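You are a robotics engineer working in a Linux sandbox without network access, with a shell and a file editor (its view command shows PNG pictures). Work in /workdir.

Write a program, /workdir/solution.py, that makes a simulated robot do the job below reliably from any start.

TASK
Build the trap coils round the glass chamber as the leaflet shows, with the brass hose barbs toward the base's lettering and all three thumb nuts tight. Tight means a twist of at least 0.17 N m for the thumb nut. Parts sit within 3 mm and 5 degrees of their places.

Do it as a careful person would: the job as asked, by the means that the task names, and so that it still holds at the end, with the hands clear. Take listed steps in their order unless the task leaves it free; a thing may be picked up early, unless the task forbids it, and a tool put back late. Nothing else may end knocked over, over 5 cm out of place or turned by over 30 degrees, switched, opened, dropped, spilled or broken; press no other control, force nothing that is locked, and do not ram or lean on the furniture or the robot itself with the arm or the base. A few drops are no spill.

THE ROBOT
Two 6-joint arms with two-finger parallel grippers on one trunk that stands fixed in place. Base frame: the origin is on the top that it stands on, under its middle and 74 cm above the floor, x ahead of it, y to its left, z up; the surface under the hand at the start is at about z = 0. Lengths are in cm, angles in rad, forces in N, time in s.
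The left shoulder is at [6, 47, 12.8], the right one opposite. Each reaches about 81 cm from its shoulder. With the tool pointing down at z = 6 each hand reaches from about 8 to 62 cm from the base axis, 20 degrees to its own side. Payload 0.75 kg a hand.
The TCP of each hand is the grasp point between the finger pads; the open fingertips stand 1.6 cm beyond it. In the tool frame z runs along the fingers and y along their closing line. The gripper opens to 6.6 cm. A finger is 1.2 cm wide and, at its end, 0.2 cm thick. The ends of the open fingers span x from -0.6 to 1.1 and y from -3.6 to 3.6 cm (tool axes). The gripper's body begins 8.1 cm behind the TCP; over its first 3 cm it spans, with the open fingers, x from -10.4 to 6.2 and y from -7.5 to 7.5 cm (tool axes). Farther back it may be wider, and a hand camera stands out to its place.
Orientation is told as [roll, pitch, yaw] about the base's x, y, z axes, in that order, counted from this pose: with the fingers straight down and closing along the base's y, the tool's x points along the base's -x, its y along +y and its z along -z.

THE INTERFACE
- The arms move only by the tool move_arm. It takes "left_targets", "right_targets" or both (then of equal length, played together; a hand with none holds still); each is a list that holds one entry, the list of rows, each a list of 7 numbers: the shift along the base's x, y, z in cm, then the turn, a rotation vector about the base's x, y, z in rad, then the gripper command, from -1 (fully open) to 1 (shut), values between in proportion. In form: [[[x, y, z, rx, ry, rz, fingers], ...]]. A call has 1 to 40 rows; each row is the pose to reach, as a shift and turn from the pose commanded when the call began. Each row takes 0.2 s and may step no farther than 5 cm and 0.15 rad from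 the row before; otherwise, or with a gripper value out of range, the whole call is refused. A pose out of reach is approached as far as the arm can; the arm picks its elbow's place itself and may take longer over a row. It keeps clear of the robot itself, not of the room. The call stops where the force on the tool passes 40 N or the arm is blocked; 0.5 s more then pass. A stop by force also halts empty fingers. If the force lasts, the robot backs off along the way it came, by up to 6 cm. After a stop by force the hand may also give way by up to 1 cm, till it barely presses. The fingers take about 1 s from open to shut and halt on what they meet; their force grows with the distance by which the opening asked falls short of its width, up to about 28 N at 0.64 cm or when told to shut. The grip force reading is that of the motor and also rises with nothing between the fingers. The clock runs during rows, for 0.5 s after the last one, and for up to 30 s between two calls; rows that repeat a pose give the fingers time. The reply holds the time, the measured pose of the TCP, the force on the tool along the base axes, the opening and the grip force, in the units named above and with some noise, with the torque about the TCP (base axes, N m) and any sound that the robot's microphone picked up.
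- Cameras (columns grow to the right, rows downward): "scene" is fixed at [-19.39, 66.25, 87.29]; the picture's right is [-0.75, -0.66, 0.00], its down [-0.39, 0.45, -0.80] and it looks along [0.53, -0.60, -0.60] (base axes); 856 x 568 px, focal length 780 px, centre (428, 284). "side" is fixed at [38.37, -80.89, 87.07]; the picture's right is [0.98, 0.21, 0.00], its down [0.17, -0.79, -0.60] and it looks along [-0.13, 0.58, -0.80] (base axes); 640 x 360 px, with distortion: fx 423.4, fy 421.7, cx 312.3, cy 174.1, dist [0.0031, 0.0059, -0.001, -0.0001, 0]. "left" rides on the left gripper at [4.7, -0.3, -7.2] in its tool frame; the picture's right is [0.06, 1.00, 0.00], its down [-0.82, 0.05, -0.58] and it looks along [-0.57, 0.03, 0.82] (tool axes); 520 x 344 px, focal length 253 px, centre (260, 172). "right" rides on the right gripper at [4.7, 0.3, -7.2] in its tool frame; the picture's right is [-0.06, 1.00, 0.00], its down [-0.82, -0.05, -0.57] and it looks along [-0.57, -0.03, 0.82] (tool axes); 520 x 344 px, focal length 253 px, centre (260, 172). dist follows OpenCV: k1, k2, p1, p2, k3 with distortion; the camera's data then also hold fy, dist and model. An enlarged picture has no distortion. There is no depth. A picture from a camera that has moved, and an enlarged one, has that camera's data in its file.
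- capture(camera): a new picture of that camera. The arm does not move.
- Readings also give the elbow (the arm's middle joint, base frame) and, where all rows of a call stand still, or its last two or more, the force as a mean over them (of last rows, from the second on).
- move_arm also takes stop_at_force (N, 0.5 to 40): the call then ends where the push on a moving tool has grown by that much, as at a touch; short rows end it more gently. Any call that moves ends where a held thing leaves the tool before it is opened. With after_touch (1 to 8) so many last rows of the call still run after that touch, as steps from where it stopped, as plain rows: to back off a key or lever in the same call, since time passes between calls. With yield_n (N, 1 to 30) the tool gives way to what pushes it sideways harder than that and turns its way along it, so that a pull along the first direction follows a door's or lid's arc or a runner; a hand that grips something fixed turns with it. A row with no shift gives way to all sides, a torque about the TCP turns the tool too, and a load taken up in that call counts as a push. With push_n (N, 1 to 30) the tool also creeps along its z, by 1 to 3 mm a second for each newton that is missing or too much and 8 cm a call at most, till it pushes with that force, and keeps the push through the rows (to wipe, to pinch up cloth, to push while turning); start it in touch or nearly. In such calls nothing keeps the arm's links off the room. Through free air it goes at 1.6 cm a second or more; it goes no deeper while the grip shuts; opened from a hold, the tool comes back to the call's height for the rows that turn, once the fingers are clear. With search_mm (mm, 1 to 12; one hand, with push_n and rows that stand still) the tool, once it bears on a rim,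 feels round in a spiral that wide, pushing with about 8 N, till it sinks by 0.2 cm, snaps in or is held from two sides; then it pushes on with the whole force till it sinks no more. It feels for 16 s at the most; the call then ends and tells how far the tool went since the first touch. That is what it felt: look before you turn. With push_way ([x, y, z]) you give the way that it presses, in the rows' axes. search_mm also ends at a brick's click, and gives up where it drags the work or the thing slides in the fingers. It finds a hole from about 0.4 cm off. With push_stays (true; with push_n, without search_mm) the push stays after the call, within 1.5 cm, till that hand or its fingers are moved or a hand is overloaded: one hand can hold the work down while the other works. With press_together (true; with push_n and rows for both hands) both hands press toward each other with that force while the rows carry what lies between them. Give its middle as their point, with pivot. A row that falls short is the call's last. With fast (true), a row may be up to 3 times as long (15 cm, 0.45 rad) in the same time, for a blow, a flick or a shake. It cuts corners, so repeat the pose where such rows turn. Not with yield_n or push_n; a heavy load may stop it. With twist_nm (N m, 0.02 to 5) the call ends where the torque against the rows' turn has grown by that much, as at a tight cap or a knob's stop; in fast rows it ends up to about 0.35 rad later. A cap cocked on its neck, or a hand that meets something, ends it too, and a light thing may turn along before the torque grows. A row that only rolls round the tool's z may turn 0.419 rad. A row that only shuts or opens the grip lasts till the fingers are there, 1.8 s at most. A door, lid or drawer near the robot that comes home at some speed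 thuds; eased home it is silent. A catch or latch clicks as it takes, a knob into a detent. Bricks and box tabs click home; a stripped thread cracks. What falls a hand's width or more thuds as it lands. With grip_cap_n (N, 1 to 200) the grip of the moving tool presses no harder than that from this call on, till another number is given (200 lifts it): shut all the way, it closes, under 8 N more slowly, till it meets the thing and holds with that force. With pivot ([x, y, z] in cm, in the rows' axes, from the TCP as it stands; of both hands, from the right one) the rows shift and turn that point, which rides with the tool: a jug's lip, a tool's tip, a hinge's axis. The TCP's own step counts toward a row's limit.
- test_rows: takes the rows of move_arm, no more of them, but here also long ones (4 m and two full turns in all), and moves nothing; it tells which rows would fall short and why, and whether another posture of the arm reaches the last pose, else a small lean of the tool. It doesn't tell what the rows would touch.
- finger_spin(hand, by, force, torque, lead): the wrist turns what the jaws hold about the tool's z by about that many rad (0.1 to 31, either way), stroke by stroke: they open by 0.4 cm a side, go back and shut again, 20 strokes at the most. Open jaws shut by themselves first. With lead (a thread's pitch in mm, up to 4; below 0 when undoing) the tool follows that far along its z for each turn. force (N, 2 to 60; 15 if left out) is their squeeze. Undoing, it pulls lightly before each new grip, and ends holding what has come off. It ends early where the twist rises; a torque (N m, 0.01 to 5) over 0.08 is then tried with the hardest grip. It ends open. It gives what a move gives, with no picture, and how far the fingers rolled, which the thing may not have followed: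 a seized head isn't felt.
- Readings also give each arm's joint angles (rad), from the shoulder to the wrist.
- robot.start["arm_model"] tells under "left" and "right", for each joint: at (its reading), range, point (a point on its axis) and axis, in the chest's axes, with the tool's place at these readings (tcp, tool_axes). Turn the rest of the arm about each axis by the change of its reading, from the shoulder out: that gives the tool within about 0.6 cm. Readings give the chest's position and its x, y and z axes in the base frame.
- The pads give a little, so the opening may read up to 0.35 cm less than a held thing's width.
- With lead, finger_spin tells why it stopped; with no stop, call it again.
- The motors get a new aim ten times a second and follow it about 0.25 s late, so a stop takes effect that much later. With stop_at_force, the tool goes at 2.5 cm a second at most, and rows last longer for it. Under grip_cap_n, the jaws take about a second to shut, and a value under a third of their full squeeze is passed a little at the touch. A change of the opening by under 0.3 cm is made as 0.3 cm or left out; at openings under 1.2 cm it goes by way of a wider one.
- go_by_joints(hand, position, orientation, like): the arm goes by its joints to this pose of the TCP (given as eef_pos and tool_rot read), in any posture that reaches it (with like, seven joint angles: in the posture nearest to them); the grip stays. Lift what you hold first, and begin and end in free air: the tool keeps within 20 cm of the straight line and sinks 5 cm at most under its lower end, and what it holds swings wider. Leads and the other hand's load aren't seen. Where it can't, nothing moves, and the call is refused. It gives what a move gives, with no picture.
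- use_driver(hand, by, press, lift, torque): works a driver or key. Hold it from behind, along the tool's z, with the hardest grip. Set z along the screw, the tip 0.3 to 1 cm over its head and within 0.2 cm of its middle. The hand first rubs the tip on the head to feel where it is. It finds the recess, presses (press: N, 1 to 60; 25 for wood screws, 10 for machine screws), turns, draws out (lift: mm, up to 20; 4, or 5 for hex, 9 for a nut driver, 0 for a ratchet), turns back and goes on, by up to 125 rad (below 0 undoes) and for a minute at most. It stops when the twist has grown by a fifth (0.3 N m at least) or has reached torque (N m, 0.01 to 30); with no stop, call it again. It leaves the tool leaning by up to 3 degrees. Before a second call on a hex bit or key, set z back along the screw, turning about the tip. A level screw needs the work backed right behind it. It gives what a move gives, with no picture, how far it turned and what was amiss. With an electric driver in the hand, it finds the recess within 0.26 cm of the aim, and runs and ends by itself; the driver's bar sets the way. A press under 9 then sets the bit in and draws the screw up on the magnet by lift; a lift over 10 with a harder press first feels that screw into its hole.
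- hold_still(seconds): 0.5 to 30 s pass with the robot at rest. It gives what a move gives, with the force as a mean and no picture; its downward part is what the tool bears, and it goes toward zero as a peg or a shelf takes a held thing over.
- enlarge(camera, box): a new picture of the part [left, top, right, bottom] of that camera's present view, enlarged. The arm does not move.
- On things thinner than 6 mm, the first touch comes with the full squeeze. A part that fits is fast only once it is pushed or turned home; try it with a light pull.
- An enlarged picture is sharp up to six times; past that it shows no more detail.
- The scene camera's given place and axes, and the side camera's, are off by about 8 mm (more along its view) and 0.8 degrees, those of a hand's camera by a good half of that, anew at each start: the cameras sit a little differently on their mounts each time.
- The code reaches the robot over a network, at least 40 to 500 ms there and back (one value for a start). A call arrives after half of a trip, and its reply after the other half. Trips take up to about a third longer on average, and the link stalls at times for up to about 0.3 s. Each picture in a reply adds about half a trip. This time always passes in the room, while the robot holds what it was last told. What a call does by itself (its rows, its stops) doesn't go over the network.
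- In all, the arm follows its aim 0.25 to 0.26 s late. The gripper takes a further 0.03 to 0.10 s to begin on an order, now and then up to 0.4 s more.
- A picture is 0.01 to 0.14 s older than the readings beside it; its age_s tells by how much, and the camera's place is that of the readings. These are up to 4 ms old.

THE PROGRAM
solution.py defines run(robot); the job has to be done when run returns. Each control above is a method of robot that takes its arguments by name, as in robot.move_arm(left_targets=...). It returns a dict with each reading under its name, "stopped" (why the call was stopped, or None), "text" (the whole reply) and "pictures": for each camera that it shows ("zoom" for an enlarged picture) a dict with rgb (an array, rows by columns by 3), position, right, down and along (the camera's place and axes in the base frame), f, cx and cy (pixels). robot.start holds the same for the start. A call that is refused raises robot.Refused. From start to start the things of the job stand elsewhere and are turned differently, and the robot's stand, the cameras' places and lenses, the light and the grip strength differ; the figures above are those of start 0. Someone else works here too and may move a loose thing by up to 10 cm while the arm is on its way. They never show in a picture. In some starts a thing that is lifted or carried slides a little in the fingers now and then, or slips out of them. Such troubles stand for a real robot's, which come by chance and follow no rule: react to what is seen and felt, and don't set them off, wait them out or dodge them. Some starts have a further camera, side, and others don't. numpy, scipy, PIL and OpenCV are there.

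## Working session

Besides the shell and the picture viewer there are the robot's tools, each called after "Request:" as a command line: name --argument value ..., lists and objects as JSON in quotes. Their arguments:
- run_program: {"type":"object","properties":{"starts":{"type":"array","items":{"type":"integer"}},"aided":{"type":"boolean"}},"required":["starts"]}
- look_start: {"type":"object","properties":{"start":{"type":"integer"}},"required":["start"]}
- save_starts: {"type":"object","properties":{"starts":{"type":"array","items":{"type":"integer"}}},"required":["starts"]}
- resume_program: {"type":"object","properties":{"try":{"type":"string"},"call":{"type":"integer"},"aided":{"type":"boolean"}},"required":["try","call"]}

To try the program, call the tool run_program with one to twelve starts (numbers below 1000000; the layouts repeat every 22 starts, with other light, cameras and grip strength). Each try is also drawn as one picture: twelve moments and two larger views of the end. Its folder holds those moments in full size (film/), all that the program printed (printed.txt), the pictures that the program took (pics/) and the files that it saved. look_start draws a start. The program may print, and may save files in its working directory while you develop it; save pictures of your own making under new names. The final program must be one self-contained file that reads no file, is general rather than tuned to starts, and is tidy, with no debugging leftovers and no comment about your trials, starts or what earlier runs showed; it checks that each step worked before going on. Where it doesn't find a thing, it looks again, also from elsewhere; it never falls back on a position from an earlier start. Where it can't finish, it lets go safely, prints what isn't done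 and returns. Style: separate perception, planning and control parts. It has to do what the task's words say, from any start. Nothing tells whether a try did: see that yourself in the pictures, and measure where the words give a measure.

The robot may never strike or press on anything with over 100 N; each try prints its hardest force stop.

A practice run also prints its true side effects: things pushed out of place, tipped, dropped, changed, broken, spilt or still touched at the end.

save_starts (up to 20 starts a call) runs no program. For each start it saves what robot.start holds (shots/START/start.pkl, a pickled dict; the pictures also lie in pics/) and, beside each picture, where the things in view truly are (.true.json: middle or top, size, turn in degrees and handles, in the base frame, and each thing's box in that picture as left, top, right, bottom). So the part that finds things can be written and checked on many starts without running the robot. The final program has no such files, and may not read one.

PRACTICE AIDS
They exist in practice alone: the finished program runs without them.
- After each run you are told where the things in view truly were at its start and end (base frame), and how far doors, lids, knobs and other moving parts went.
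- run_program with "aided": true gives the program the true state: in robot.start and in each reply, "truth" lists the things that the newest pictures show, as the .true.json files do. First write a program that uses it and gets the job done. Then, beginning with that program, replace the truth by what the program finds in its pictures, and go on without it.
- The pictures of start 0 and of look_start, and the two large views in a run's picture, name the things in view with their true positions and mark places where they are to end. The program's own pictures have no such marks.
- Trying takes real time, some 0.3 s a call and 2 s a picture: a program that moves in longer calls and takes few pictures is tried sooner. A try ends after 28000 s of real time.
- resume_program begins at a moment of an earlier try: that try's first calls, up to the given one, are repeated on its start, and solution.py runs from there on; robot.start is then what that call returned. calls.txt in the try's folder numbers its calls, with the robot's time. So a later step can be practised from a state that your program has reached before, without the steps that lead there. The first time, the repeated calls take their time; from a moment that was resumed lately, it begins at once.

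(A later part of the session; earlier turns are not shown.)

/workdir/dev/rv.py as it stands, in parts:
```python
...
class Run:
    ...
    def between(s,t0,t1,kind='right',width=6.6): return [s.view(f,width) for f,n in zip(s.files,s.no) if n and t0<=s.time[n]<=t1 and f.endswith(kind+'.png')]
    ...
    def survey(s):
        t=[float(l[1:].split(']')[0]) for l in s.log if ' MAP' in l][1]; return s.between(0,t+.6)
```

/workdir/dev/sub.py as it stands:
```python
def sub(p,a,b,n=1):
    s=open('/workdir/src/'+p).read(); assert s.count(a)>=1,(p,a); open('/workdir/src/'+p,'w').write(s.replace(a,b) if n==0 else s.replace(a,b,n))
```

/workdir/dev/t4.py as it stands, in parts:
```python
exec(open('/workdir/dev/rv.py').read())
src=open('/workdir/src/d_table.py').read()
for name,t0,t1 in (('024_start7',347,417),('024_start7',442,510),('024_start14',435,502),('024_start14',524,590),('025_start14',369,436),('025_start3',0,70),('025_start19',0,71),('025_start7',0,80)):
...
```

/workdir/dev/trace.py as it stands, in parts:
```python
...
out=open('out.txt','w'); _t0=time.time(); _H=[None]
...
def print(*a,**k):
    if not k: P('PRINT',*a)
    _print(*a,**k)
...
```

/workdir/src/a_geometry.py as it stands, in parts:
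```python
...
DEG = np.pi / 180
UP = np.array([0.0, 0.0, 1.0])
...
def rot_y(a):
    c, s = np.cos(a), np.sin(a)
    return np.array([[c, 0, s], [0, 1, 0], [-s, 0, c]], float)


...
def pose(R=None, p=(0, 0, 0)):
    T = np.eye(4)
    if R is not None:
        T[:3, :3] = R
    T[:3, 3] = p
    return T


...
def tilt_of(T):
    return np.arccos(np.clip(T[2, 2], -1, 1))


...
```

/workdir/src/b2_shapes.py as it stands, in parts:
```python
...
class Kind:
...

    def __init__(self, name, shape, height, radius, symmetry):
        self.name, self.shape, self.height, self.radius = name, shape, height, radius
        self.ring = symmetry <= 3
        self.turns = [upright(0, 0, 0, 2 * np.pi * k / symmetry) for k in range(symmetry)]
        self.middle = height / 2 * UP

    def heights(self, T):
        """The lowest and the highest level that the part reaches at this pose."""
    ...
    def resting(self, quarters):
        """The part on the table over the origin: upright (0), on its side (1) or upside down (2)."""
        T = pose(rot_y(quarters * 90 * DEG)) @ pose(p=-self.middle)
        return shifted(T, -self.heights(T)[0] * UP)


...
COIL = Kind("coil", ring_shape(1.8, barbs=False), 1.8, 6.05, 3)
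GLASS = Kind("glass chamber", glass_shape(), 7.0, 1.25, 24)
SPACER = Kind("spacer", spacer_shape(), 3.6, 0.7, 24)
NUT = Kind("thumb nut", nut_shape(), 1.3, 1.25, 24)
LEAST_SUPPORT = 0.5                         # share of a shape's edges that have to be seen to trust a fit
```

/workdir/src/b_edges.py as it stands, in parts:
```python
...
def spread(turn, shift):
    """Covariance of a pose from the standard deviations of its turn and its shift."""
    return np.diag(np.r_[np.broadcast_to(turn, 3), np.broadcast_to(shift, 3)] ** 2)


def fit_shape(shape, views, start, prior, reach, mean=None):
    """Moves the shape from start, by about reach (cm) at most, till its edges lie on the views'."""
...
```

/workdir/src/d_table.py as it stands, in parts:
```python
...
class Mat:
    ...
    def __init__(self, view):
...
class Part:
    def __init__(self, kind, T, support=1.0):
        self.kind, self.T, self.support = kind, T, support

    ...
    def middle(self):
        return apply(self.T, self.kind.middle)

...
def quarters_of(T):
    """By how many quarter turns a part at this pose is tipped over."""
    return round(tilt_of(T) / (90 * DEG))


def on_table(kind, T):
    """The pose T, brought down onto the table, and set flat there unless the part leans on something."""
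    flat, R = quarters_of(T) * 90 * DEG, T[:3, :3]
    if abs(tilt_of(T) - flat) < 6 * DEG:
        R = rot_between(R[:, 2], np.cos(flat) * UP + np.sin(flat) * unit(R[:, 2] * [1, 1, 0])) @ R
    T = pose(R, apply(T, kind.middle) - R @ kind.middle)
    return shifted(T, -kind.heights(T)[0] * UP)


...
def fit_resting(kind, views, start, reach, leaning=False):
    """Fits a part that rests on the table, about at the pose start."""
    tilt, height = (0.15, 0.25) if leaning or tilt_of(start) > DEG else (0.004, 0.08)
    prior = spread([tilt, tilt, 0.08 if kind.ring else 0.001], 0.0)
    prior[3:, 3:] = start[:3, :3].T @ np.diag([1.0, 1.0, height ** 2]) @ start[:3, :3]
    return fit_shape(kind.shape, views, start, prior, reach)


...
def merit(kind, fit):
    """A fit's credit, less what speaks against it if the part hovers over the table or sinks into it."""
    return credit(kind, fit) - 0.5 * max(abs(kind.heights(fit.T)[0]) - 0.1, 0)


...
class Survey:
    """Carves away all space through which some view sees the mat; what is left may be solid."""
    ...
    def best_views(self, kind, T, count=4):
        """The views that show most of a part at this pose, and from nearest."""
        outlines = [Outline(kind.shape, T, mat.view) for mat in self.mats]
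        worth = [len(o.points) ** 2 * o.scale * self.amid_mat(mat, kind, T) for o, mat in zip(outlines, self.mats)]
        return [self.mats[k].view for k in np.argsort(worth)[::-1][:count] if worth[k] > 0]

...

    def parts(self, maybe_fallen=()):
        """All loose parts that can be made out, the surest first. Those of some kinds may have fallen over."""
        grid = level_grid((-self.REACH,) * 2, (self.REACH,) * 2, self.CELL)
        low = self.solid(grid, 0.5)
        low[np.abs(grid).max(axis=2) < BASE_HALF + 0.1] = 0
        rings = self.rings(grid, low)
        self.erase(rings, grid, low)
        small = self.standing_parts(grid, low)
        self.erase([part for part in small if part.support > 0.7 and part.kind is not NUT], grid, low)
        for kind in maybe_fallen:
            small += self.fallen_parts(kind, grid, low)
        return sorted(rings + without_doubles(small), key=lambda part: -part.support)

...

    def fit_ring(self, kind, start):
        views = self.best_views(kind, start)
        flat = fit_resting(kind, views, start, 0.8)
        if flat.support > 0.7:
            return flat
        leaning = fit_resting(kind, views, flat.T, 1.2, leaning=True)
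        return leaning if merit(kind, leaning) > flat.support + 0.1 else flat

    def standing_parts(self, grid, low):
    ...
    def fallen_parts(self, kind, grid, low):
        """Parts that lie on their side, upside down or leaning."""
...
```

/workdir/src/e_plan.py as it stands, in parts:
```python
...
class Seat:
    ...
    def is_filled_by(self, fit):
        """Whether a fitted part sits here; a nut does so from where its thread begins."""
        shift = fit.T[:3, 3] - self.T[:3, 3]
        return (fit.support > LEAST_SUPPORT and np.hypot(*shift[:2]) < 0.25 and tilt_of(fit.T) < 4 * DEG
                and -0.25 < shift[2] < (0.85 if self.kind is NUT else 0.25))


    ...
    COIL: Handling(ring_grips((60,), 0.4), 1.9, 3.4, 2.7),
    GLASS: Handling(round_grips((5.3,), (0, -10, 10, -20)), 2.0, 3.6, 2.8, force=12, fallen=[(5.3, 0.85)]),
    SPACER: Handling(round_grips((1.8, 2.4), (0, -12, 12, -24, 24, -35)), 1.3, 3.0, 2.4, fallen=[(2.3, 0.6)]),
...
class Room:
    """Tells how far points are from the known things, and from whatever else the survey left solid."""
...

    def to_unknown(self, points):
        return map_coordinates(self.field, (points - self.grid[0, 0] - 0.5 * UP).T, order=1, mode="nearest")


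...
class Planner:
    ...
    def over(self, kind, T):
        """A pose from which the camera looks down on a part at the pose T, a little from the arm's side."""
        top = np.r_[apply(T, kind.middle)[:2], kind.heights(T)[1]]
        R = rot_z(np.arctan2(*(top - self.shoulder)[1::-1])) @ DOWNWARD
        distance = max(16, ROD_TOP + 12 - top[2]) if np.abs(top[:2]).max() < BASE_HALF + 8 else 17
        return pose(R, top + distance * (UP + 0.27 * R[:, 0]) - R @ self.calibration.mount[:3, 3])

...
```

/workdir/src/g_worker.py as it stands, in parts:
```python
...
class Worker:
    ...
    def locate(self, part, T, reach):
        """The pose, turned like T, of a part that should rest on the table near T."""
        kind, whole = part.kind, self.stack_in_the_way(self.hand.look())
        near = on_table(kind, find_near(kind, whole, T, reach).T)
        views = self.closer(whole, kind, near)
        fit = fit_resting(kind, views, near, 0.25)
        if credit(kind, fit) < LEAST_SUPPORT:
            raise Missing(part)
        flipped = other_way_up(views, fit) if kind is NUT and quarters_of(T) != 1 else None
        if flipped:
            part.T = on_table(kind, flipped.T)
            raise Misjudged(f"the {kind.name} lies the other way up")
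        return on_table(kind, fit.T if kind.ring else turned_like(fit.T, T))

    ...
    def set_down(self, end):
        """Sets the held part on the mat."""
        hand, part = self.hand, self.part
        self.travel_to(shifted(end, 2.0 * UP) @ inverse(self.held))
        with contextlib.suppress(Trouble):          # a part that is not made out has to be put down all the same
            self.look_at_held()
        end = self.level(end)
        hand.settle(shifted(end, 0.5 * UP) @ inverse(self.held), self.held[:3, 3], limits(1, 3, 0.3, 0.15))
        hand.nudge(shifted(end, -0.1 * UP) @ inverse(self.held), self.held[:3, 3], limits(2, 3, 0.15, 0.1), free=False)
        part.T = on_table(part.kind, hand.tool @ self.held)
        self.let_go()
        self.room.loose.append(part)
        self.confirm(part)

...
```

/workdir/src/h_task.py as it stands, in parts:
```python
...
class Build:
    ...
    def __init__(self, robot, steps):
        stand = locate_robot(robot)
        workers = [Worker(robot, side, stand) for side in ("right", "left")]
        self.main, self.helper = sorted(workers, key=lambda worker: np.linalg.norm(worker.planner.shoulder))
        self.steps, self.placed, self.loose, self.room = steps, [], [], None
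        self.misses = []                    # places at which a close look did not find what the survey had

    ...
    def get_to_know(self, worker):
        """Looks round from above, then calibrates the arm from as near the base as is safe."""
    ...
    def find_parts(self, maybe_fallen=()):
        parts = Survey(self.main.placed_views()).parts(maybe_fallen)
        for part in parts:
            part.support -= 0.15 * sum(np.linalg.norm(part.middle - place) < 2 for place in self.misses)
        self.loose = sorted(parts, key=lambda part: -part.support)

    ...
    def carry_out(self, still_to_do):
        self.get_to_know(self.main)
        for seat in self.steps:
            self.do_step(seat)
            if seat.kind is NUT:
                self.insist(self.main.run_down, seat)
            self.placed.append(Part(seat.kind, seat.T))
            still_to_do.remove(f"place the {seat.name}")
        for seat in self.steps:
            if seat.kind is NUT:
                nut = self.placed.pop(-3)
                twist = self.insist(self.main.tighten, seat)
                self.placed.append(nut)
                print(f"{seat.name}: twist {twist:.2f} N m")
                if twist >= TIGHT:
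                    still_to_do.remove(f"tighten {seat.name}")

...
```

```bash
cd /workdir && python3 - <<'E'
exec(open('/workdir/dev/sub.py').read())
sub('b2_shapes.py','''    def __init__(self, name, shape, height, radius, symmetry):''','''    def __init__(self, name, shape, height, radius, symmetry, taper=0.0):''')
sub('b2_shapes.py','''        self.middle = height / 2 * UP
''','''        self.middle = height / 2 * UP
        self.tilts = (0.0, 90 * DEG + taper, 180 * DEG)         # upright, on its side, upside down
''')
sub('b2_shapes.py','''        """The part on the table over the origin: upright (0), on its side (1) or upside down (2)."""
        T = pose(rot_y(quarters * 90 * DEG)) @''','''        """The part on the table over the origin, tipped over by so many quarter turns."""
        T = pose(rot_y(self.tilts[quarters])) @''')
sub('b2_shapes.py','7.0, 1.25, 24)','7.0, 1.25, 24, taper=2.5 * DEG)')
sub('d_table.py','''def on_table(kind, T):
    """The pose T, brought down onto the table, and set flat there unless the part leans on something."""
    flat, R = quarters_of(T) * 90 * DEG, T[:3, :3]
    if abs(tilt_of(T) - flat) < 6 * DEG:''','''def lean_of(kind, T):
    """How far a part at this pose is from resting flat."""
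    return abs(tilt_of(T) - kind.tilts[quarters_of(T)])


def on_table(kind, T, flat_within=6 * DEG):
    """The pose T, brought down onto the table, and set flat there unless the part leans on something."""
    flat, R = kind.tilts[quarters_of(T)], T[:3, :3]
    if lean_of(kind, T) < flat_within:''')
sub('d_table.py','''    tilt, height = (0.15, 0.25) if leaning or tilt_of(start) > DEG else (0.004, 0.08)
    prior = spread([tilt, tilt, 0.08 if kind.ring else 0.001], 0.0)
    prior[3:, 3:] = start[:3, :3].T @ np.diag([1.0, 1.0, height ** 2]) @ start[:3, :3]
    return fit_shape(kind.shape, views, start, prior, reach)
''','''    tilt, height = (0.15, 0.25) if leaning or lean_of(kind, start) > DEG else (0.004, 0.08)
    yaw = 0.15 if quarters_of(start) == 1 else 0.08 if kind.ring else 0.001
    own_axes = np.kron(np.eye(2), start[:3, :3])
    return fit_shape(kind.shape, views, start, own_axes.T @ spread([tilt, tilt, yaw], [1.0, 1.0, height]) @ own_axes, reach)


def fit_flat_or_leaning(kind, views, start, reach):
    """Fits a part flat on the table or, where that is clearly better, leaning on something."""
    flat = fit_resting(kind, views, on_table(kind, start, 45 * DEG), reach)
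    leans = lean_of(kind, start) > DEG
    if flat.support > 0.7 and not leans:
        return flat
    leaning = fit_resting(kind, views, start if leans else flat.T, 1.5 * reach, leaning=True)
    return leaning if merit(kind, leaning) > merit(kind, flat) + (0.03 if leans else 0.1) else flat
''')
sub('d_table.py','''    def fit_ring(self, kind, start):
        views = self.best_views(kind, start)
        flat = fit_resting(kind, views, start, 0.8)
        if flat.support > 0.7:
            return flat
        leaning = fit_resting(kind, views, flat.T, 1.2, leaning=True)
        return leaning if merit(kind, leaning) > flat.support + 0.1 else flat
''','''    def fit_ring(self, kind, start):
        return fit_flat_or_leaning(kind, self.best_views(kind, start), start, 0.8)
''')
sub('d_table.py','''    def parts(self, maybe_fallen=()):
        """All loose parts that can be made out, the surest first. Those of some kinds may have fallen over."""''','''    def parts(self, maybe_fallen=(), was_bare=None):
        """All loose parts that can be made out, the surest first.

        Those of some kinds may have fallen over, at points for which was_bare tells that nothing stood there.
        """''')
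sub('d_table.py','''small += self.fallen_parts(kind, grid, low)''','''small += self.fallen_parts(kind, grid, low * was_bare(grid.reshape(-1, 3)).reshape(low.shape))''')
sub('g_worker.py','fit = fit_resting(kind, views, near, 0.25)','fit = fit_flat_or_leaning(kind, views, near, 0.25)')
sub('g_worker.py','self.room.loose.append(part)','self.room.loose.insert(0, part)')
sub('e_plan.py','''    def to_unknown(self, points):''','''    def is_bare(self, points):
        """Whether these points of the table are free of things other than the kit's parts."""
        return self.to_unknown(points + 0.5 * UP) > 0.3

    def to_unknown(self, points):''')
sub('e_plan.py','fallen=[(5.3, 0.85)]','fallen=[(5.3, 0.7)]')
sub('e_plan.py','''        """Whether a fitted part sits here; a nut does so from where its thread begins."""
        shift = fit.T[:3, 3] - self.T[:3, 3]
        return (fit.support > LEAST_SUPPORT and np.hypot(*shift[:2]) < 0.25 and tilt_of(fit.T) < 4 * DEG
                and -0.25 < shift[2] < (0.85 if self.kind is NUT else 0.25))''','''        """Whether a fitted part sits here. Slim parts' heights show less well; a nut counts from its thread's start."""
        shift = fit.T[:3, 3] - self.T[:3, 3]
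        return (fit.support > LEAST_SUPPORT and np.hypot(*shift[:2]) < 0.25 and tilt_of(fit.T) < 4 * DEG
                and -0.25 < shift[2] < {NUT: 0.9, SPACER: 0.7, GLASS: 0.45}.get(self.kind, 0.25))''')
sub('h_task.py','''        self.steps, self.placed, self.loose, self.room = steps, [], [], None
''','''        self.steps, self.placed, self.loose = steps, [], []
        self.room = self.first_room = None
''')
sub('h_task.py','''.parts(maybe_fallen)''','''.parts(maybe_fallen, self.first_room and self.first_room.is_bare)''')
sub('h_task.py','''        self.get_to_know(self.main)
        for seat''','''        self.get_to_know(self.main)
        self.first_room = self.room
        for seat''')
E
./build.sh final; cat > dev/fall2.py <<'E'
exec(open('/workdir/dev/rv.py').read())
from multiprocessing import Pool
def one(name):
    r=Run(name); vs=r.survey(); S=Survey(vs); room=Room(S,S.parts(),[]); out=[]
    tl=[float(l[1:].split(']')[0]) for l in r.log if 'LOOK_ROUND right' in l][1:]; tm=[float(l[1:].split(']')[0]) for l in r.log if ' MAP' in l]
    for t0 in tl[:int(sys.argv[1])]:
        t1=min(t for t in tm if t>t0); vs=r.between(t0+1,t1+.6)[-14:]
        ps=Survey(vs).parts((SPACER,NUT,GLASS),room.is_bare)
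        out.append(f'{name[1:]} {t0:.0f} '+' '.join(f'{p.kind.name[:3]}{p.support:.2f}{p.middle[:2].round()}/{tilt_of(p.T)/DEG:.0f}' for p in ps if tilt_of(p.T)>DEG or p.support<.65))
    return '\n'.join(out)
for x in Pool(2).map(one,[d.split('/')[-1] for p in sys.argv[2:] for d in sorted(glob.glob(f'/workdir/runs/{p}*'))]): print(x)
E
python3 dev/fall2.py 3 024 025 029
```

```text
2108 solution.py
24_start14 192 
24_start14 434 gla0.60[ 17. -23.]/92 spa0.58[-8. 32.]/0
24_start14 523 gla0.63[ 17. -23.]/92
24_start19 277 coi0.61[ 26. -32.]/0
24_start19 361 
24_start19 442 coi0.65[ 26. -32.]/0
24_start3 210 spa0.63[ 2. 36.]/0 spa0.57[17. 25.]/0
24_start3 372 spa0.65[17. 25.]/0
24_start3 452 
24_start7 346 gla0.69[-31.  28.]/92
24_start7 441 gla0.67[-31.  28.]/92
24_start7 689 gla0.56[-31.  29.]/92
25_start14 368 spa0.65[-8. 32.]/0 spa0.63[-14.   9.]/90
25_start14 497 spa0.63[-14.   9.]/90
25_start14 934 
25_start19 330 spa0.67[-26.  16.]/90
25_start19 441 spa0.63[ 7. 14.]/90 spa0.62[-26.  16.]/90
25_start19 894 
25_start3 318 spa0.58[ 3. 21.]/90 spa0.56[ 2. 36.]/0
25_start3 606 spa0.58[ 3. 21.]/90
25_start3 1050 
25_start7 186 
25_start7 502 spa0.67[-14.  11.]/90
25_start7 642 spa0.63[-14.  11.]/90 spa0.61[ 8. 11.]/90
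29_start14 337 gla0.58[ 16. -27.]/92
29_start14 910 
29_start14 1034 
29_start19 287 
29_start19 366 
29_start19 442 
29_start3 296 spa0.58[ 2. 36.]/0 spa0.51[ 1. 40.]/0
29_start3 371 
29_start3 446 spa0.60[ 3. 36.]/0
29_start5 369 gla0.62[-12. -13.]/92
29_start5 571 gla0.66[-24.   5.]/92
29_start5 883 
```

```bash
cd /workdir && ls && wc -l src/* && cat build.sh && ls runs | tail -20 && ls snap
```

```text
__pycache__
build.sh
dev
mont.py
pics
runs
shots
snap
solution.py
src
start0
    68 src/a2_arm.py
   121 src/a_geometry.py
   128 src/b2_shapes.py
   281 src/b_edges.py
    60 src/c_calib.py
   342 src/d_table.py
   349 src/e_plan.py
   260 src/f_hand.py
   311 src/g_worker.py
   184 src/h_task.py
  2104 total
#!/bin/bash
# build.sh final | dev
cd /workdir
if [ "$1" = final ]; then
python3 - <<'PY'
import glob
fs=sorted(glob.glob('/workdir/src/[a-z]_*.py')+glob.glob('/workdir/src/[a-z][0-9]_*.py'),key=lambda f:(f.split('/')[-1][0],f.split('/')[-1][1].replace('_','0')))
open('/workdir/solution.py','w').write('\n\n\n'.join(open(f).read().strip('\n') for f in fs)+'\n')
PY
else
mkdir -p snap; d=snap/$(date +%d%H%M%S).py
python3 - $d $2 <<'PY'
import glob,sys
fs=sorted(glob.glob('/workdir/src/[a-z]_*.py')+glob.glob('/workdir/src/[a-z][0-9]_*.py'),key=lambda f:(f.split('/')[-1][0],f.split('/')[-1][1].replace('_','0')))
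s='\n\n\n'.join(open(f).read().strip('\n') for f in fs)+'\n'
s+='import glob, pickle, sys, time\nnp.set_printoptions(precision=2,suppress=True,linewidth=170)\n'+open('dev/geo.py').read().split('\n',1)[1]+open('dev/trace.py').read()
s+=open(sys.argv[2]).read() if len(sys.argv)>2 else ''
open('/workdir/solution.py','w').write(s); open(sys.argv[1],'w').write(s)
PY
fi
python3 -m py_compile solution.py && wc -l solution.py
023_start3
023_start7
024_start14
024_start19
024_start3
024_start7
025_start14
025_start19
025_start3
025_start7
026_start7
027_start7
028_start14
028_start19
028_start3
028_start5
029_start14
029_start19
029_start3
029_start5
29122436.py
29130126.py
29134624.py
29142307.py
29143433.py
29145251.py
29152642.py
29152748.py
29153641.py
29153811.py
src_021
src_022
```

```bash
cd /workdir && cat src/a_geometry.py src/a2_arm.py src/b_edges.py
```

```text
"""Builds the trap coil stack: cooling plate, coil, glass chamber, three spacers, coil,
cooling plate and three thumb nuts.

The file has five parts: geometry, perception, planning, control and the task itself.
Lengths are in cm and angles in rad. Poses are 4 x 4 matrices.
"""
import contextlib
import copy
import itertools

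import cv2
import numpy as np
from scipy.ndimage import distance_transform_edt, gaussian_filter1d, map_coordinates
from scipy.spatial import ConvexHull
from scipy.spatial.transform import Rotation

# ======================================================================================
# GEOMETRY
# ======================================================================================
DEG = np.pi / 180
UP = np.array([0.0, 0.0, 1.0])
DOWNWARD = np.diag([-1.0, 1.0, -1.0])       # the tool's axes at roll = pitch = yaw = 0


def unit(v):
    v = np.asarray(v, float)
    return v / np.maximum(np.linalg.norm(v, axis=-1, keepdims=True), 1e-12)


def wrap(angle, period=2 * np.pi):
    return (angle + period / 2) % period - period / 2


def rot_x(a):
    c, s = np.cos(a), np.sin(a)
    return np.array([[1, 0, 0], [0, c, -s], [0, s, c]], float)


def rot_y(a):
    c, s = np.cos(a), np.sin(a)
    return np.array([[c, 0, s], [0, 1, 0], [-s, 0, c]], float)


def rot_z(a):
    c, s = np.cos(a), np.sin(a)
    return np.array([[c, -s, 0], [s, c, 0], [0, 0, 1]], float)


def exp_rot(w):
    return cv2.Rodrigues(np.asarray(w, float).reshape(3, 1))[0]


def log_rot(R):
    return Rotation.from_matrix(R).as_rotvec()


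def rot_between(a, b):
    """The smallest rotation that takes direction a to direction b."""
    a, b = unit(a), unit(b)
    axis = np.cross(a, b)
    return exp_rot(unit(axis) * np.arctan2(np.linalg.norm(axis), a @ b))


def pose(R=None, p=(0, 0, 0)):
    T = np.eye(4)
    if R is not None:
        T[:3, :3] = R
    T[:3, 3] = p
    return T


def upright(x, y, z=0.0, yaw=0.0):
    return pose(rot_z(yaw), (x, y, z))


def inverse(T):
    return pose(T[:3, :3].T, -T[:3, :3].T @ T[:3, 3])


def apply(T, points):
    return np.asarray(points, float) @ T[:3, :3].T + T[:3, 3]


def shifted(T, shift):
    return pose(T[:3, :3], T[:3, 3] + shift)


def at_height(T, height):
    return shifted(T, (height - T[2, 3]) * UP)


def nudged(T, step):
    """T moved by step = (turn, shift), both in its own axes."""
    return T @ pose(exp_rot(step[:3]), step[3:])


def difference(T, other):
    """The step with which nudged() takes T to other."""
    D = inverse(T) @ other
    return np.r_[log_rot(D[:3, :3]), D[:3, 3]]


def between(T, other, count):
    """So many poses along the straight way from T to other, the last of them other itself."""
    turn = log_rot(other[:3, :3] @ T[:3, :3].T)
    return [pose(exp_rot(turn * share) @ T[:3, :3], T[:3, 3] + share * (other[:3, 3] - T[:3, 3]))
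            for share in np.arange(1, count + 1) / count]


def yaw_of(T):
    return np.arctan2(T[1, 0] - T[0, 1], T[0, 0] + T[1, 1])


def tilt_of(T):
    return np.arccos(np.clip(T[2, 2], -1, 1))


def heading(angle):
    return np.array([np.cos(angle), np.sin(angle), 0.0])


class Arm:
    """Kinematics of one arm: waist, shoulder, elbow, forearm roll, wrist pitch and wrist roll.

    The shoulder's angle counts from the vertical and the elbow's from the straight arm.
    """

    def __init__(self, start, side):
        model = start["arm_model"][side]
        chest = np.array(start["chest position"], float)
        points, tcp = np.array(model["point"], float) + chest, np.array(model["tcp"], float) + chest
        self.side, self.shoulder, self.stand = side, points[1], np.eye(4)
        self.upper = np.linalg.norm(points[3] - points[1])
        self.fore = np.linalg.norm(points[5] - points[3])
        self.hand = np.linalg.norm(tcp - points[5])
        motors = [0, 1, 3, 4, 5, 6]
        at_start = self.joints(self.read_pose(start), strict=False)
        zero = (at_start - np.array(model["at"])[motors]) * [0, 1, 1, 0, 1, 0]
        self.low, self.high = (np.array(model["range"], float)[motors] + zero[:, None]).T

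    def standing(self, stand):
        """The same arm, told in a frame in which the robot's base frame has the pose stand."""
        arm = copy.copy(self)
        arm.stand = stand
        return arm

    def read_pose(self, reply):
        turn = Rotation.from_euler("xyz", reply[self.side + "_tool_rot"]).as_matrix()
        return pose(turn @ DOWNWARD, reply[self.side + "_eef_pos"])

    def chain(self, q):
        """The elbow, the wrist and the tool's pose."""
        waist = rot_z(q[0])
        elbow = self.shoulder + waist @ rot_y(q[1])[:, 2] * self.upper
        R = waist @ rot_y(q[1] + q[2])
        wrist = elbow + R[:, 2] * self.fore
        R = R @ rot_z(q[3]) @ rot_y(q[4]) @ rot_z(q[5])
        return apply(self.stand, elbow), apply(self.stand, wrist), self.stand @ pose(R, wrist + R[:, 2] * self.hand)

    def tool(self, q):
        return self.chain(q)[2]

    def joints(self, T, strict=True, margin=0.08):
        """Joint angles for a tool pose; if strict, None where it is not well within reach."""
        T = inverse(self.stand) @ T
        wrist = T[:3, 3] - self.hand * T[:3, 2] - self.shoulder
        cos = (wrist @ wrist - self.upper ** 2 - self.fore ** 2) / (2 * self.upper * self.fore)
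        elbow = np.arccos(np.clip(cos, -1, 1))
        waist = np.arctan2(wrist[1], wrist[0])
        shoulder = (np.arctan2(np.hypot(*wrist[:2]), wrist[2])
                    - np.arctan2(self.fore * np.sin(elbow), self.upper + self.fore * np.cos(elbow)))
        M = (rot_z(waist) @ rot_y(shoulder + elbow)).T @ T[:3, :3]
        q = np.array([waist, shoulder, elbow, np.arctan2(M[1, 2], M[0, 2]),
                      np.arccos(np.clip(M[2, 2], -1, 1)), np.arctan2(M[2, 1], -M[2, 0])])
        if strict and (min(elbow, q[4]) < 0.22 + margin or abs(q[3]) > 1.3
                       or np.any(q < self.low + margin) or np.any(q > self.high - margin)):
            return None
        return q

    def slopes(self, q):
        """Turn and shift of the tool, in base axes, for a small turn of each joint."""
        T, columns = self.tool(q), []
        for step in np.eye(6) * 1e-5:
            moved = self.tool(q + step)
            D = moved[:3, :3] @ T[:3, :3].T
            columns.append(np.r_[D[2, 1], D[0, 2], D[1, 0], moved[:3, 3] - T[:3, 3]] / 1e-5)
        return np.array(columns).T


# ======================================================================================
# PERCEPTION: shapes, pictures and fitting the one to the other
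# ======================================================================================
class Shape:
    """A rigid thing: the edges that a camera can see on it and the solids that hide them."""

    def __init__(self, knurl=0.0):
        self.knurl = knurl                    # the pitch of the teeth along its edges, if it has any
        self.points, self.tangents, self.weights = np.zeros((0, 3)), np.zeros((0, 3)), np.zeros(0)
        self.fine = np.zeros(0, bool)         # the edges that only a close view shows
        self.barrels, self.tubes, self.hulls = [], [], []

    def add_edge(self, points, tangents, weight, fine=False):
        self.points = np.vstack([self.points, points])
        self.tangents = np.vstack([self.tangents, tangents])
        self.weights = np.r_[self.weights, np.full(len(points), weight)]
        self.fine = np.r_[self.fine, np.full(len(points), fine)]

    def circle(self, x, y, z, radius, count, weight=1.0, span=(0, 2 * np.pi), fine=False):
        a = span[0] + (np.arange(count) + 0.5) / count * (span[1] - span[0])
        c, s, o = np.cos(a), np.sin(a), np.zeros(count)
        self.add_edge(np.c_[x + radius * c, y + radius * s, o + z], np.c_[-s, c, o], weight, fine)

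    def line(self, a, b, count, weight=1.0):
        a, b = np.asarray(a, float), np.asarray(b, float)
        share = (np.arange(count)[:, None] + 0.5) / count
        self.add_edge(a + share * (b - a), np.tile(unit(b - a), (count, 1)), weight)

    def barrel(self, a, b, radius, count, weight=1.0):
        """A round side from a to b, whose outline depends on where it is seen from."""
        self.barrels.append((np.asarray(a, float), np.asarray(b, float), radius, count, weight))

    def tube(self, x, y, low, high, inner, outer):
        self.tubes.append((x, y, low, high, inner, outer))

    def box(self, low, high, turn=0.0):
        normals = np.vstack([np.eye(3), -np.eye(3)]) @ rot_z(turn).T
        self.hulls.append((normals, np.r_[high, -np.asarray(low, float)]))

    def hull(self, points):
        planes = np.unique(ConvexHull(points).equations.round(6), axis=0)
        self.hulls.append((planes[:, :3], -planes[:, 3]))

    def include(self, other, shift):
        """Adds another shape, moved by shift."""
        self.add_edge(other.points + shift, other.tangents, other.weights, other.fine)
        self.barrels += [(a + shift, b + shift, *rest) for a, b, *rest in other.barrels]
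        self.tubes += [(*(np.array(tube[:4]) + shift[[0, 1, 2, 2]]), *tube[4:]) for tube in other.tubes]
        self.hulls += [(normals, offsets + normals @ shift) for normals, offsets in other.hulls]

    def edges(self, eye, close):
        """Points, tangents and weights of the edges as seen from eye, hidden or not."""
        shown = ~self.fine | close
        points, tangents, weights = [self.points[shown]], [self.tangents[shown]], [self.weights[shown]]
        for a, b, radius, count, weight in self.barrels:
            axis = unit(b - a)
            toward = eye - a - axis * ((eye - a) @ axis)
            cos = min(radius / max(np.linalg.norm(toward), 1e-6), 1.0)
            toward = unit(toward)
            aside = np.cross(axis, toward) * np.sqrt(1 - cos * cos)
            spine = a + (np.arange(count)[:, None] + 0.5) / count * (b - a)
            for side in (-1, 1):
                points.append(spine + radius * (cos * toward + side * aside))
                tangents.append(np.tile(axis, (count, 1)))
                weights.append(np.full(count, weight))
        return np.vstack(points), np.vstack(tangents), np.concatenate(weights)

    def hides(self, points, eye, grow=-0.03):
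        """Which points lie in or behind this thing's solids, these grown by so much."""
        ray = eye - points
        ray = np.where(np.abs(ray) < 1e-9, 1e-9, ray)
        hidden = np.zeros(len(points), bool)
        flat = ray[:, 0] ** 2 + ray[:, 1] ** 2
        for x, y, low, high, inner, outer in self.tubes:
            ta, tb = (low - grow - points[:, 2]) / ray[:, 2], (high + grow - points[:, 2]) / ray[:, 2]
            t0, t1 = np.maximum(np.minimum(ta, tb), 0), np.minimum(np.maximum(ta, tb), 1)
            dx, dy = points[:, 0] - x, points[:, 1] - y
            nearest = np.clip(-(dx * ray[:, 0] + dy * ray[:, 1]) / flat, t0, t1)
            r0, r1, least = (np.hypot(dx + t * ray[:, 0], dy + t * ray[:, 1]) for t in (t0, t1, nearest))
            hidden |= (t0 < t1) & (least < outer + grow) & (np.maximum(r0, r1) > inner - grow)
        for normals, offsets in self.hulls:
            rate = ray @ normals.T
            rate = np.where(np.abs(rate) < 1e-9, 1e-9, rate)
            t = (offsets + grow - points @ normals.T) / rate
            enter = np.max(np.where(rate < 0, t, 0), axis=1)
            leave = np.min(np.where(rate > 0, t, 1), axis=1)
            hidden |= np.maximum(enter, 0) < np.minimum(leave, 1)
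        return hidden

    def distance(self, points):
        """About how far the points are from this thing's solids; less than 0 within them."""
        least = np.full(len(points), np.inf)
        for x, y, low, high, inner, outer in self.tubes:
            radius = np.hypot(points[:, 0] - x, points[:, 1] - y)
            aside = np.maximum(radius - outer, inner - radius if inner else -outer)
            above = np.maximum(points[:, 2] - high, low - points[:, 2])
            least = np.minimum(least, np.where(np.minimum(aside, above) > 0, np.hypot(aside, above), np.maximum(aside, above)))
        for normals, offsets in self.hulls:
            least = np.minimum(least, np.max(points @ normals.T - offsets, axis=1))
        return least


class View:
    """A picture together with its camera's pose (x right, y down, z along the view)."""

    def __init__(self, picture, camera=None):
        self.rgb = np.ascontiguousarray(picture["rgb"][..., :3])
        self.f = float(picture["f"])
        self.centre = np.array([picture["cx"], picture["cy"]], float) - 0.5
        self.size = np.array(self.rgb.shape[1::-1])
        self.camera = self.camera_of(picture) if camera is None else camera
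        self.blockers = []                    # (shape, pose, allowance) of what may stand in the way
        self.tone = cv2.GaussianBlur(16 * np.sqrt(self.rgb.astype(np.float32) + 8), (0, 0), 0.8)
        steps = np.linalg.norm(self.tone[::3, 2:] - self.tone[::3, :-2], axis=2) / 2
        self.grain = max(float(np.percentile(steps, 40)), 0.35)

    @staticmethod
    def camera_of(picture):
        axes = np.array([picture[k] for k in ("right", "down", "along")], float).T
        return pose(Rotation.from_matrix(axes).as_matrix(), picture["position"])

    def project(self, points):
        local = apply(inverse(self.camera), points)
        return self.centre + self.f * local[..., :2] / np.maximum(local[..., 2:], 1e-3)

    def rays(self, pixels):
        flat = (np.asarray(pixels, float) - self.centre) / self.f
        return np.concatenate([flat, np.ones_like(flat[..., :1])], -1) @ self.camera[:3, :3].T

    def on_level(self, pixels, height):
        """Where the pixels' rays meet the level plane at this height."""
        eye, rays = self.camera[:3, 3], self.rays(pixels)
        return eye + rays * ((height - eye[2]) / np.minimum(rays[..., 2:], -1e-3))

    def contains(self, pixels, margin=2):
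        return np.all((pixels >= margin) & (pixels <= self.size - 1 - margin), axis=-1)

    def sample(self, image, pixels):
        grid = np.asarray(pixels, np.float32).reshape(len(pixels), -1, 2)
        values = cv2.remap(image, grid, None, cv2.INTER_LINEAR, borderMode=cv2.BORDER_REPLICATE)
        return values.reshape(pixels.shape[:-1] + image.shape[2:])

    def edges_near(self, pixels, normals, reach, length):
        """Offsets and strengths (0 to 1) of the picture's edges along each normal, evened over a length."""
        steps = np.arange(-np.ceil(reach) - 2, np.ceil(reach) + 2.5)
        line = pixels[:, None] + steps[None, :, None] * normals[:, None]
        along, count = np.c_[-normals[:, 1], normals[:, 0]][:, None], int(length / 1.5) + 1
        beside = ((np.arange(count) + 0.5) / count - 0.5) * length
        profiles = [self.sample(self.tone, line + k * along) for k in beside]
        profile = np.mean(profiles, axis=0)
        slope = np.linalg.norm(profile[:, 2:] - profile[:, :-2], axis=2) / 2
        askew = np.linalg.norm(profiles[-1] - profiles[0], axis=2)[:, 2:-2] / np.ptp(beside)
        a, b, c = slope[:, :-2], slope[:, 1:-1], slope[:, 2:]
        peak = (b > a) & (b >= c) & (b > 2.2 * self.grain) & (askew < 0.45 * b + self.grain)
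        peak &= self.contains(line[:, 2:-2])
        offsets = steps[2:-2] + 0.5 * (a - c) / np.minimum(a - 2 * b + c, -1e-6)
        strength = np.where(peak, b * b / (b * b + (5 * self.grain) ** 2), 0)
        strength *= (b / np.maximum(slope.max(axis=1, keepdims=True), 1e-6)) ** 0.25
        best = np.argsort(-strength, axis=1)[:, :4]
        return np.take_along_axis(offsets, best, 1), np.take_along_axis(strength, best, 1)


class Outline:
    """The edges of a shape that one view should show when the shape is at pose T."""

    def __init__(self, shape, T, view):
        self.view, self.knurl = view, shape.knurl
        eye = view.camera[:3, 3]
        own_eye = apply(inverse(T), eye)
        self.scale = view.f / max(np.linalg.norm(own_eye - shape.points.mean(axis=0)), 1.0)    # px per cm
        points, tangents, weights = shape.edges(own_eye, self.scale > 24)
        placed = apply(T, points)
        pixels = view.project(placed)
        keep = view.contains(pixels, 3) & ((placed - eye) @ view.camera[:3, 2] > 1.0)
        keep[keep] = ~shape.hides(points[keep], own_eye)
        for other, place, grow in view.blockers:
            back = inverse(place)
            keep[keep] = ~other.hides(apply(back, placed[keep]), apply(back, eye), grow)
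        self.points, self.weights, self.pixels = points[keep], weights[keep], pixels[keep]
        along = unit(view.project(apply(T, self.points + 0.01 * tangents[keep])) - self.pixels)
        self.normals = np.c_[-along[:, 1], along[:, 0]]

    def search(self, reach):
        self.reach = reach
        self.offsets, self.strengths = self.view.edges_near(self.pixels, self.normals, reach, max(self.knurl * self.scale, 3.9))

    def linearise(self, T):
        """How far each point has moved along its normal, and the slope of that by a step of T."""
        M = inverse(self.view.camera) @ T
        local = apply(M, self.points)
        depth = np.maximum(local[:, 2:], 1e-3)
        flat = local[:, :2] / depth
        moved = np.sum((self.view.centre + self.view.f * flat - self.pixels) * self.normals, axis=1)
        by_point = np.c_[self.normals, -np.sum(flat * self.normals, axis=1)] * (self.view.f / depth)
        by_shift = by_point @ M[:3, :3]
        return moved, np.c_[np.cross(self.points, by_shift), by_shift]

    def match(self, moved, width):
        """Residual and weight of the likeliest picture edge for each point."""
        gaps = self.offsets - moved[:, None]
        likely = self.strengths / (1 + (gaps / width) ** 2) ** 2
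        rows, best = np.arange(len(gaps)), np.argmax(likely, axis=1)
        return gaps[rows, best], likely[rows, best] * self.weights


class Fit:
    """A fitted pose, its covariance, and the share of expected edges that were found."""

    def __init__(self, T, covariance, support, count):
        self.T, self.covariance, self.support, self.count = T, covariance, support, count


def spread(turn, shift):
    """Covariance of a pose from the standard deviations of its turn and its shift."""
    return np.diag(np.r_[np.broadcast_to(turn, 3), np.broadcast_to(shift, 3)] ** 2)


def fit_shape(shape, views, start, prior, reach, mean=None):
    """Moves the shape from start, by about reach (cm) at most, till its edges lie on the views'."""
    mean = start if mean is None else mean
    T, stiffness = start, np.linalg.inv(prior)
    information, outlines = stiffness, []
    for stage in (reach, reach / 2.2, reach / 5, 0.0):
        outlines = [o for o in (Outline(shape, T, v) for v in views) if len(o.points)]
        for outline in outlines:
            outline.search(min(max(stage * outline.scale, 3.0), 60.0))
        for narrowing in (0.7, 0.5, 0.35, 0.25, 0.25):
            information, pull = stiffness.copy(), -stiffness @ difference(mean, T)
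            for outline in outlines:
                moved, slope = outline.linearise(T)
                width = narrowing * outline.reach
                gaps, weights = outline.match(moved, width)
                weighted = slope * (weights / (0.6 + 0.5 * width) ** 2)[:, None]
                information += weighted.T @ slope
                pull += weighted.T @ gaps
            T = nudged(T, np.linalg.solve(information, pull))
    found = expected = 0.0
    for outline in outlines:
        gaps = np.abs(outline.offsets - outline.linearise(T)[0][:, None])
        close = gaps < max(1.0, min(0.03 * outline.scale, 2.5))
        found += outline.weights @ np.any(close & (outline.strengths > 0.15), axis=1)
        expected += outline.weights.sum()
    return Fit(T, np.linalg.inv(information), found / max(expected, 1e-6), expected)


def peaks(score, apart, keep):
    """Indices of the highest local maxima, the best first."""
    found = np.argwhere(score >= cv2.dilate(score, np.ones((2 * apart + 1,) * 2, np.uint8)))
    chosen = []
    for index in found[np.argsort(-score[tuple(found.T)], kind="stable")]:
        if all(np.abs(index - other).max() > apart for other in chosen):
            chosen.append(index)
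            if len(chosen) == keep:
                break
    return [tuple(index) for index in chosen]


def slide_shape(shape, view, T, reach):
    """Poses at which the shape's outline, slid over the picture by up to reach (cm), fits best."""
    outline = Outline(shape, T, view)
    if len(outline.points) < 8:
        return []
    shrink = min(1.0, 22 / (reach * outline.scale), 40 / outline.scale) if reach < 1.5 else min(1.0, 45 / (reach * outline.scale))
    tone = cv2.resize(view.tone, None, fx=shrink, fy=shrink, interpolation=cv2.INTER_AREA)
    gx, gy = (cv2.Sobel(tone, cv2.CV_32F, *order, scale=1 / 8) for order in ((1, 0), (0, 1)))
    xx, xy, yy = ((a * b).sum(axis=2) for a, b in ((gx, gx), (gx, gy), (gy, gy)))
    norm = xx + yy + (5 * view.grain) ** 2
    field = cv2.GaussianBlur(np.dstack([(xx - yy) / norm, 2 * xy / norm, 0.3 * (xx + yy) / norm]), (0, 0), 0.7)
    span = int(np.ceil(reach * outline.scale * shrink))
    field = cv2.copyMakeBorder(field, span + 1, span + 1, span + 1, span + 1, cv2.BORDER_CONSTANT)
    score = np.zeros((2 * span + 1, 2 * span + 1), np.float32)
    corners = np.round((outline.pixels + 0.5) * shrink - 0.5).astype(int) + 1
    for (u, v), (nx, ny), weight in zip(corners, outline.normals, outline.weights):
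        window = field[v:v + 2 * span + 1, u:u + 2 * span + 1]
        score += window @ np.float32([nx * nx - ny * ny, 2 * nx * ny, 1]) * weight
    middle = apply(T, outline.points.mean(axis=0))
    depth = (middle - view.camera[:3, 3]) @ view.camera[:3, 2]
    axes = view.camera[:3, :2] * (depth / view.f / shrink)
    return [shifted(T, axes @ np.array([u - span, v - span])) for v, u in peaks(score, 2, 3)]
```

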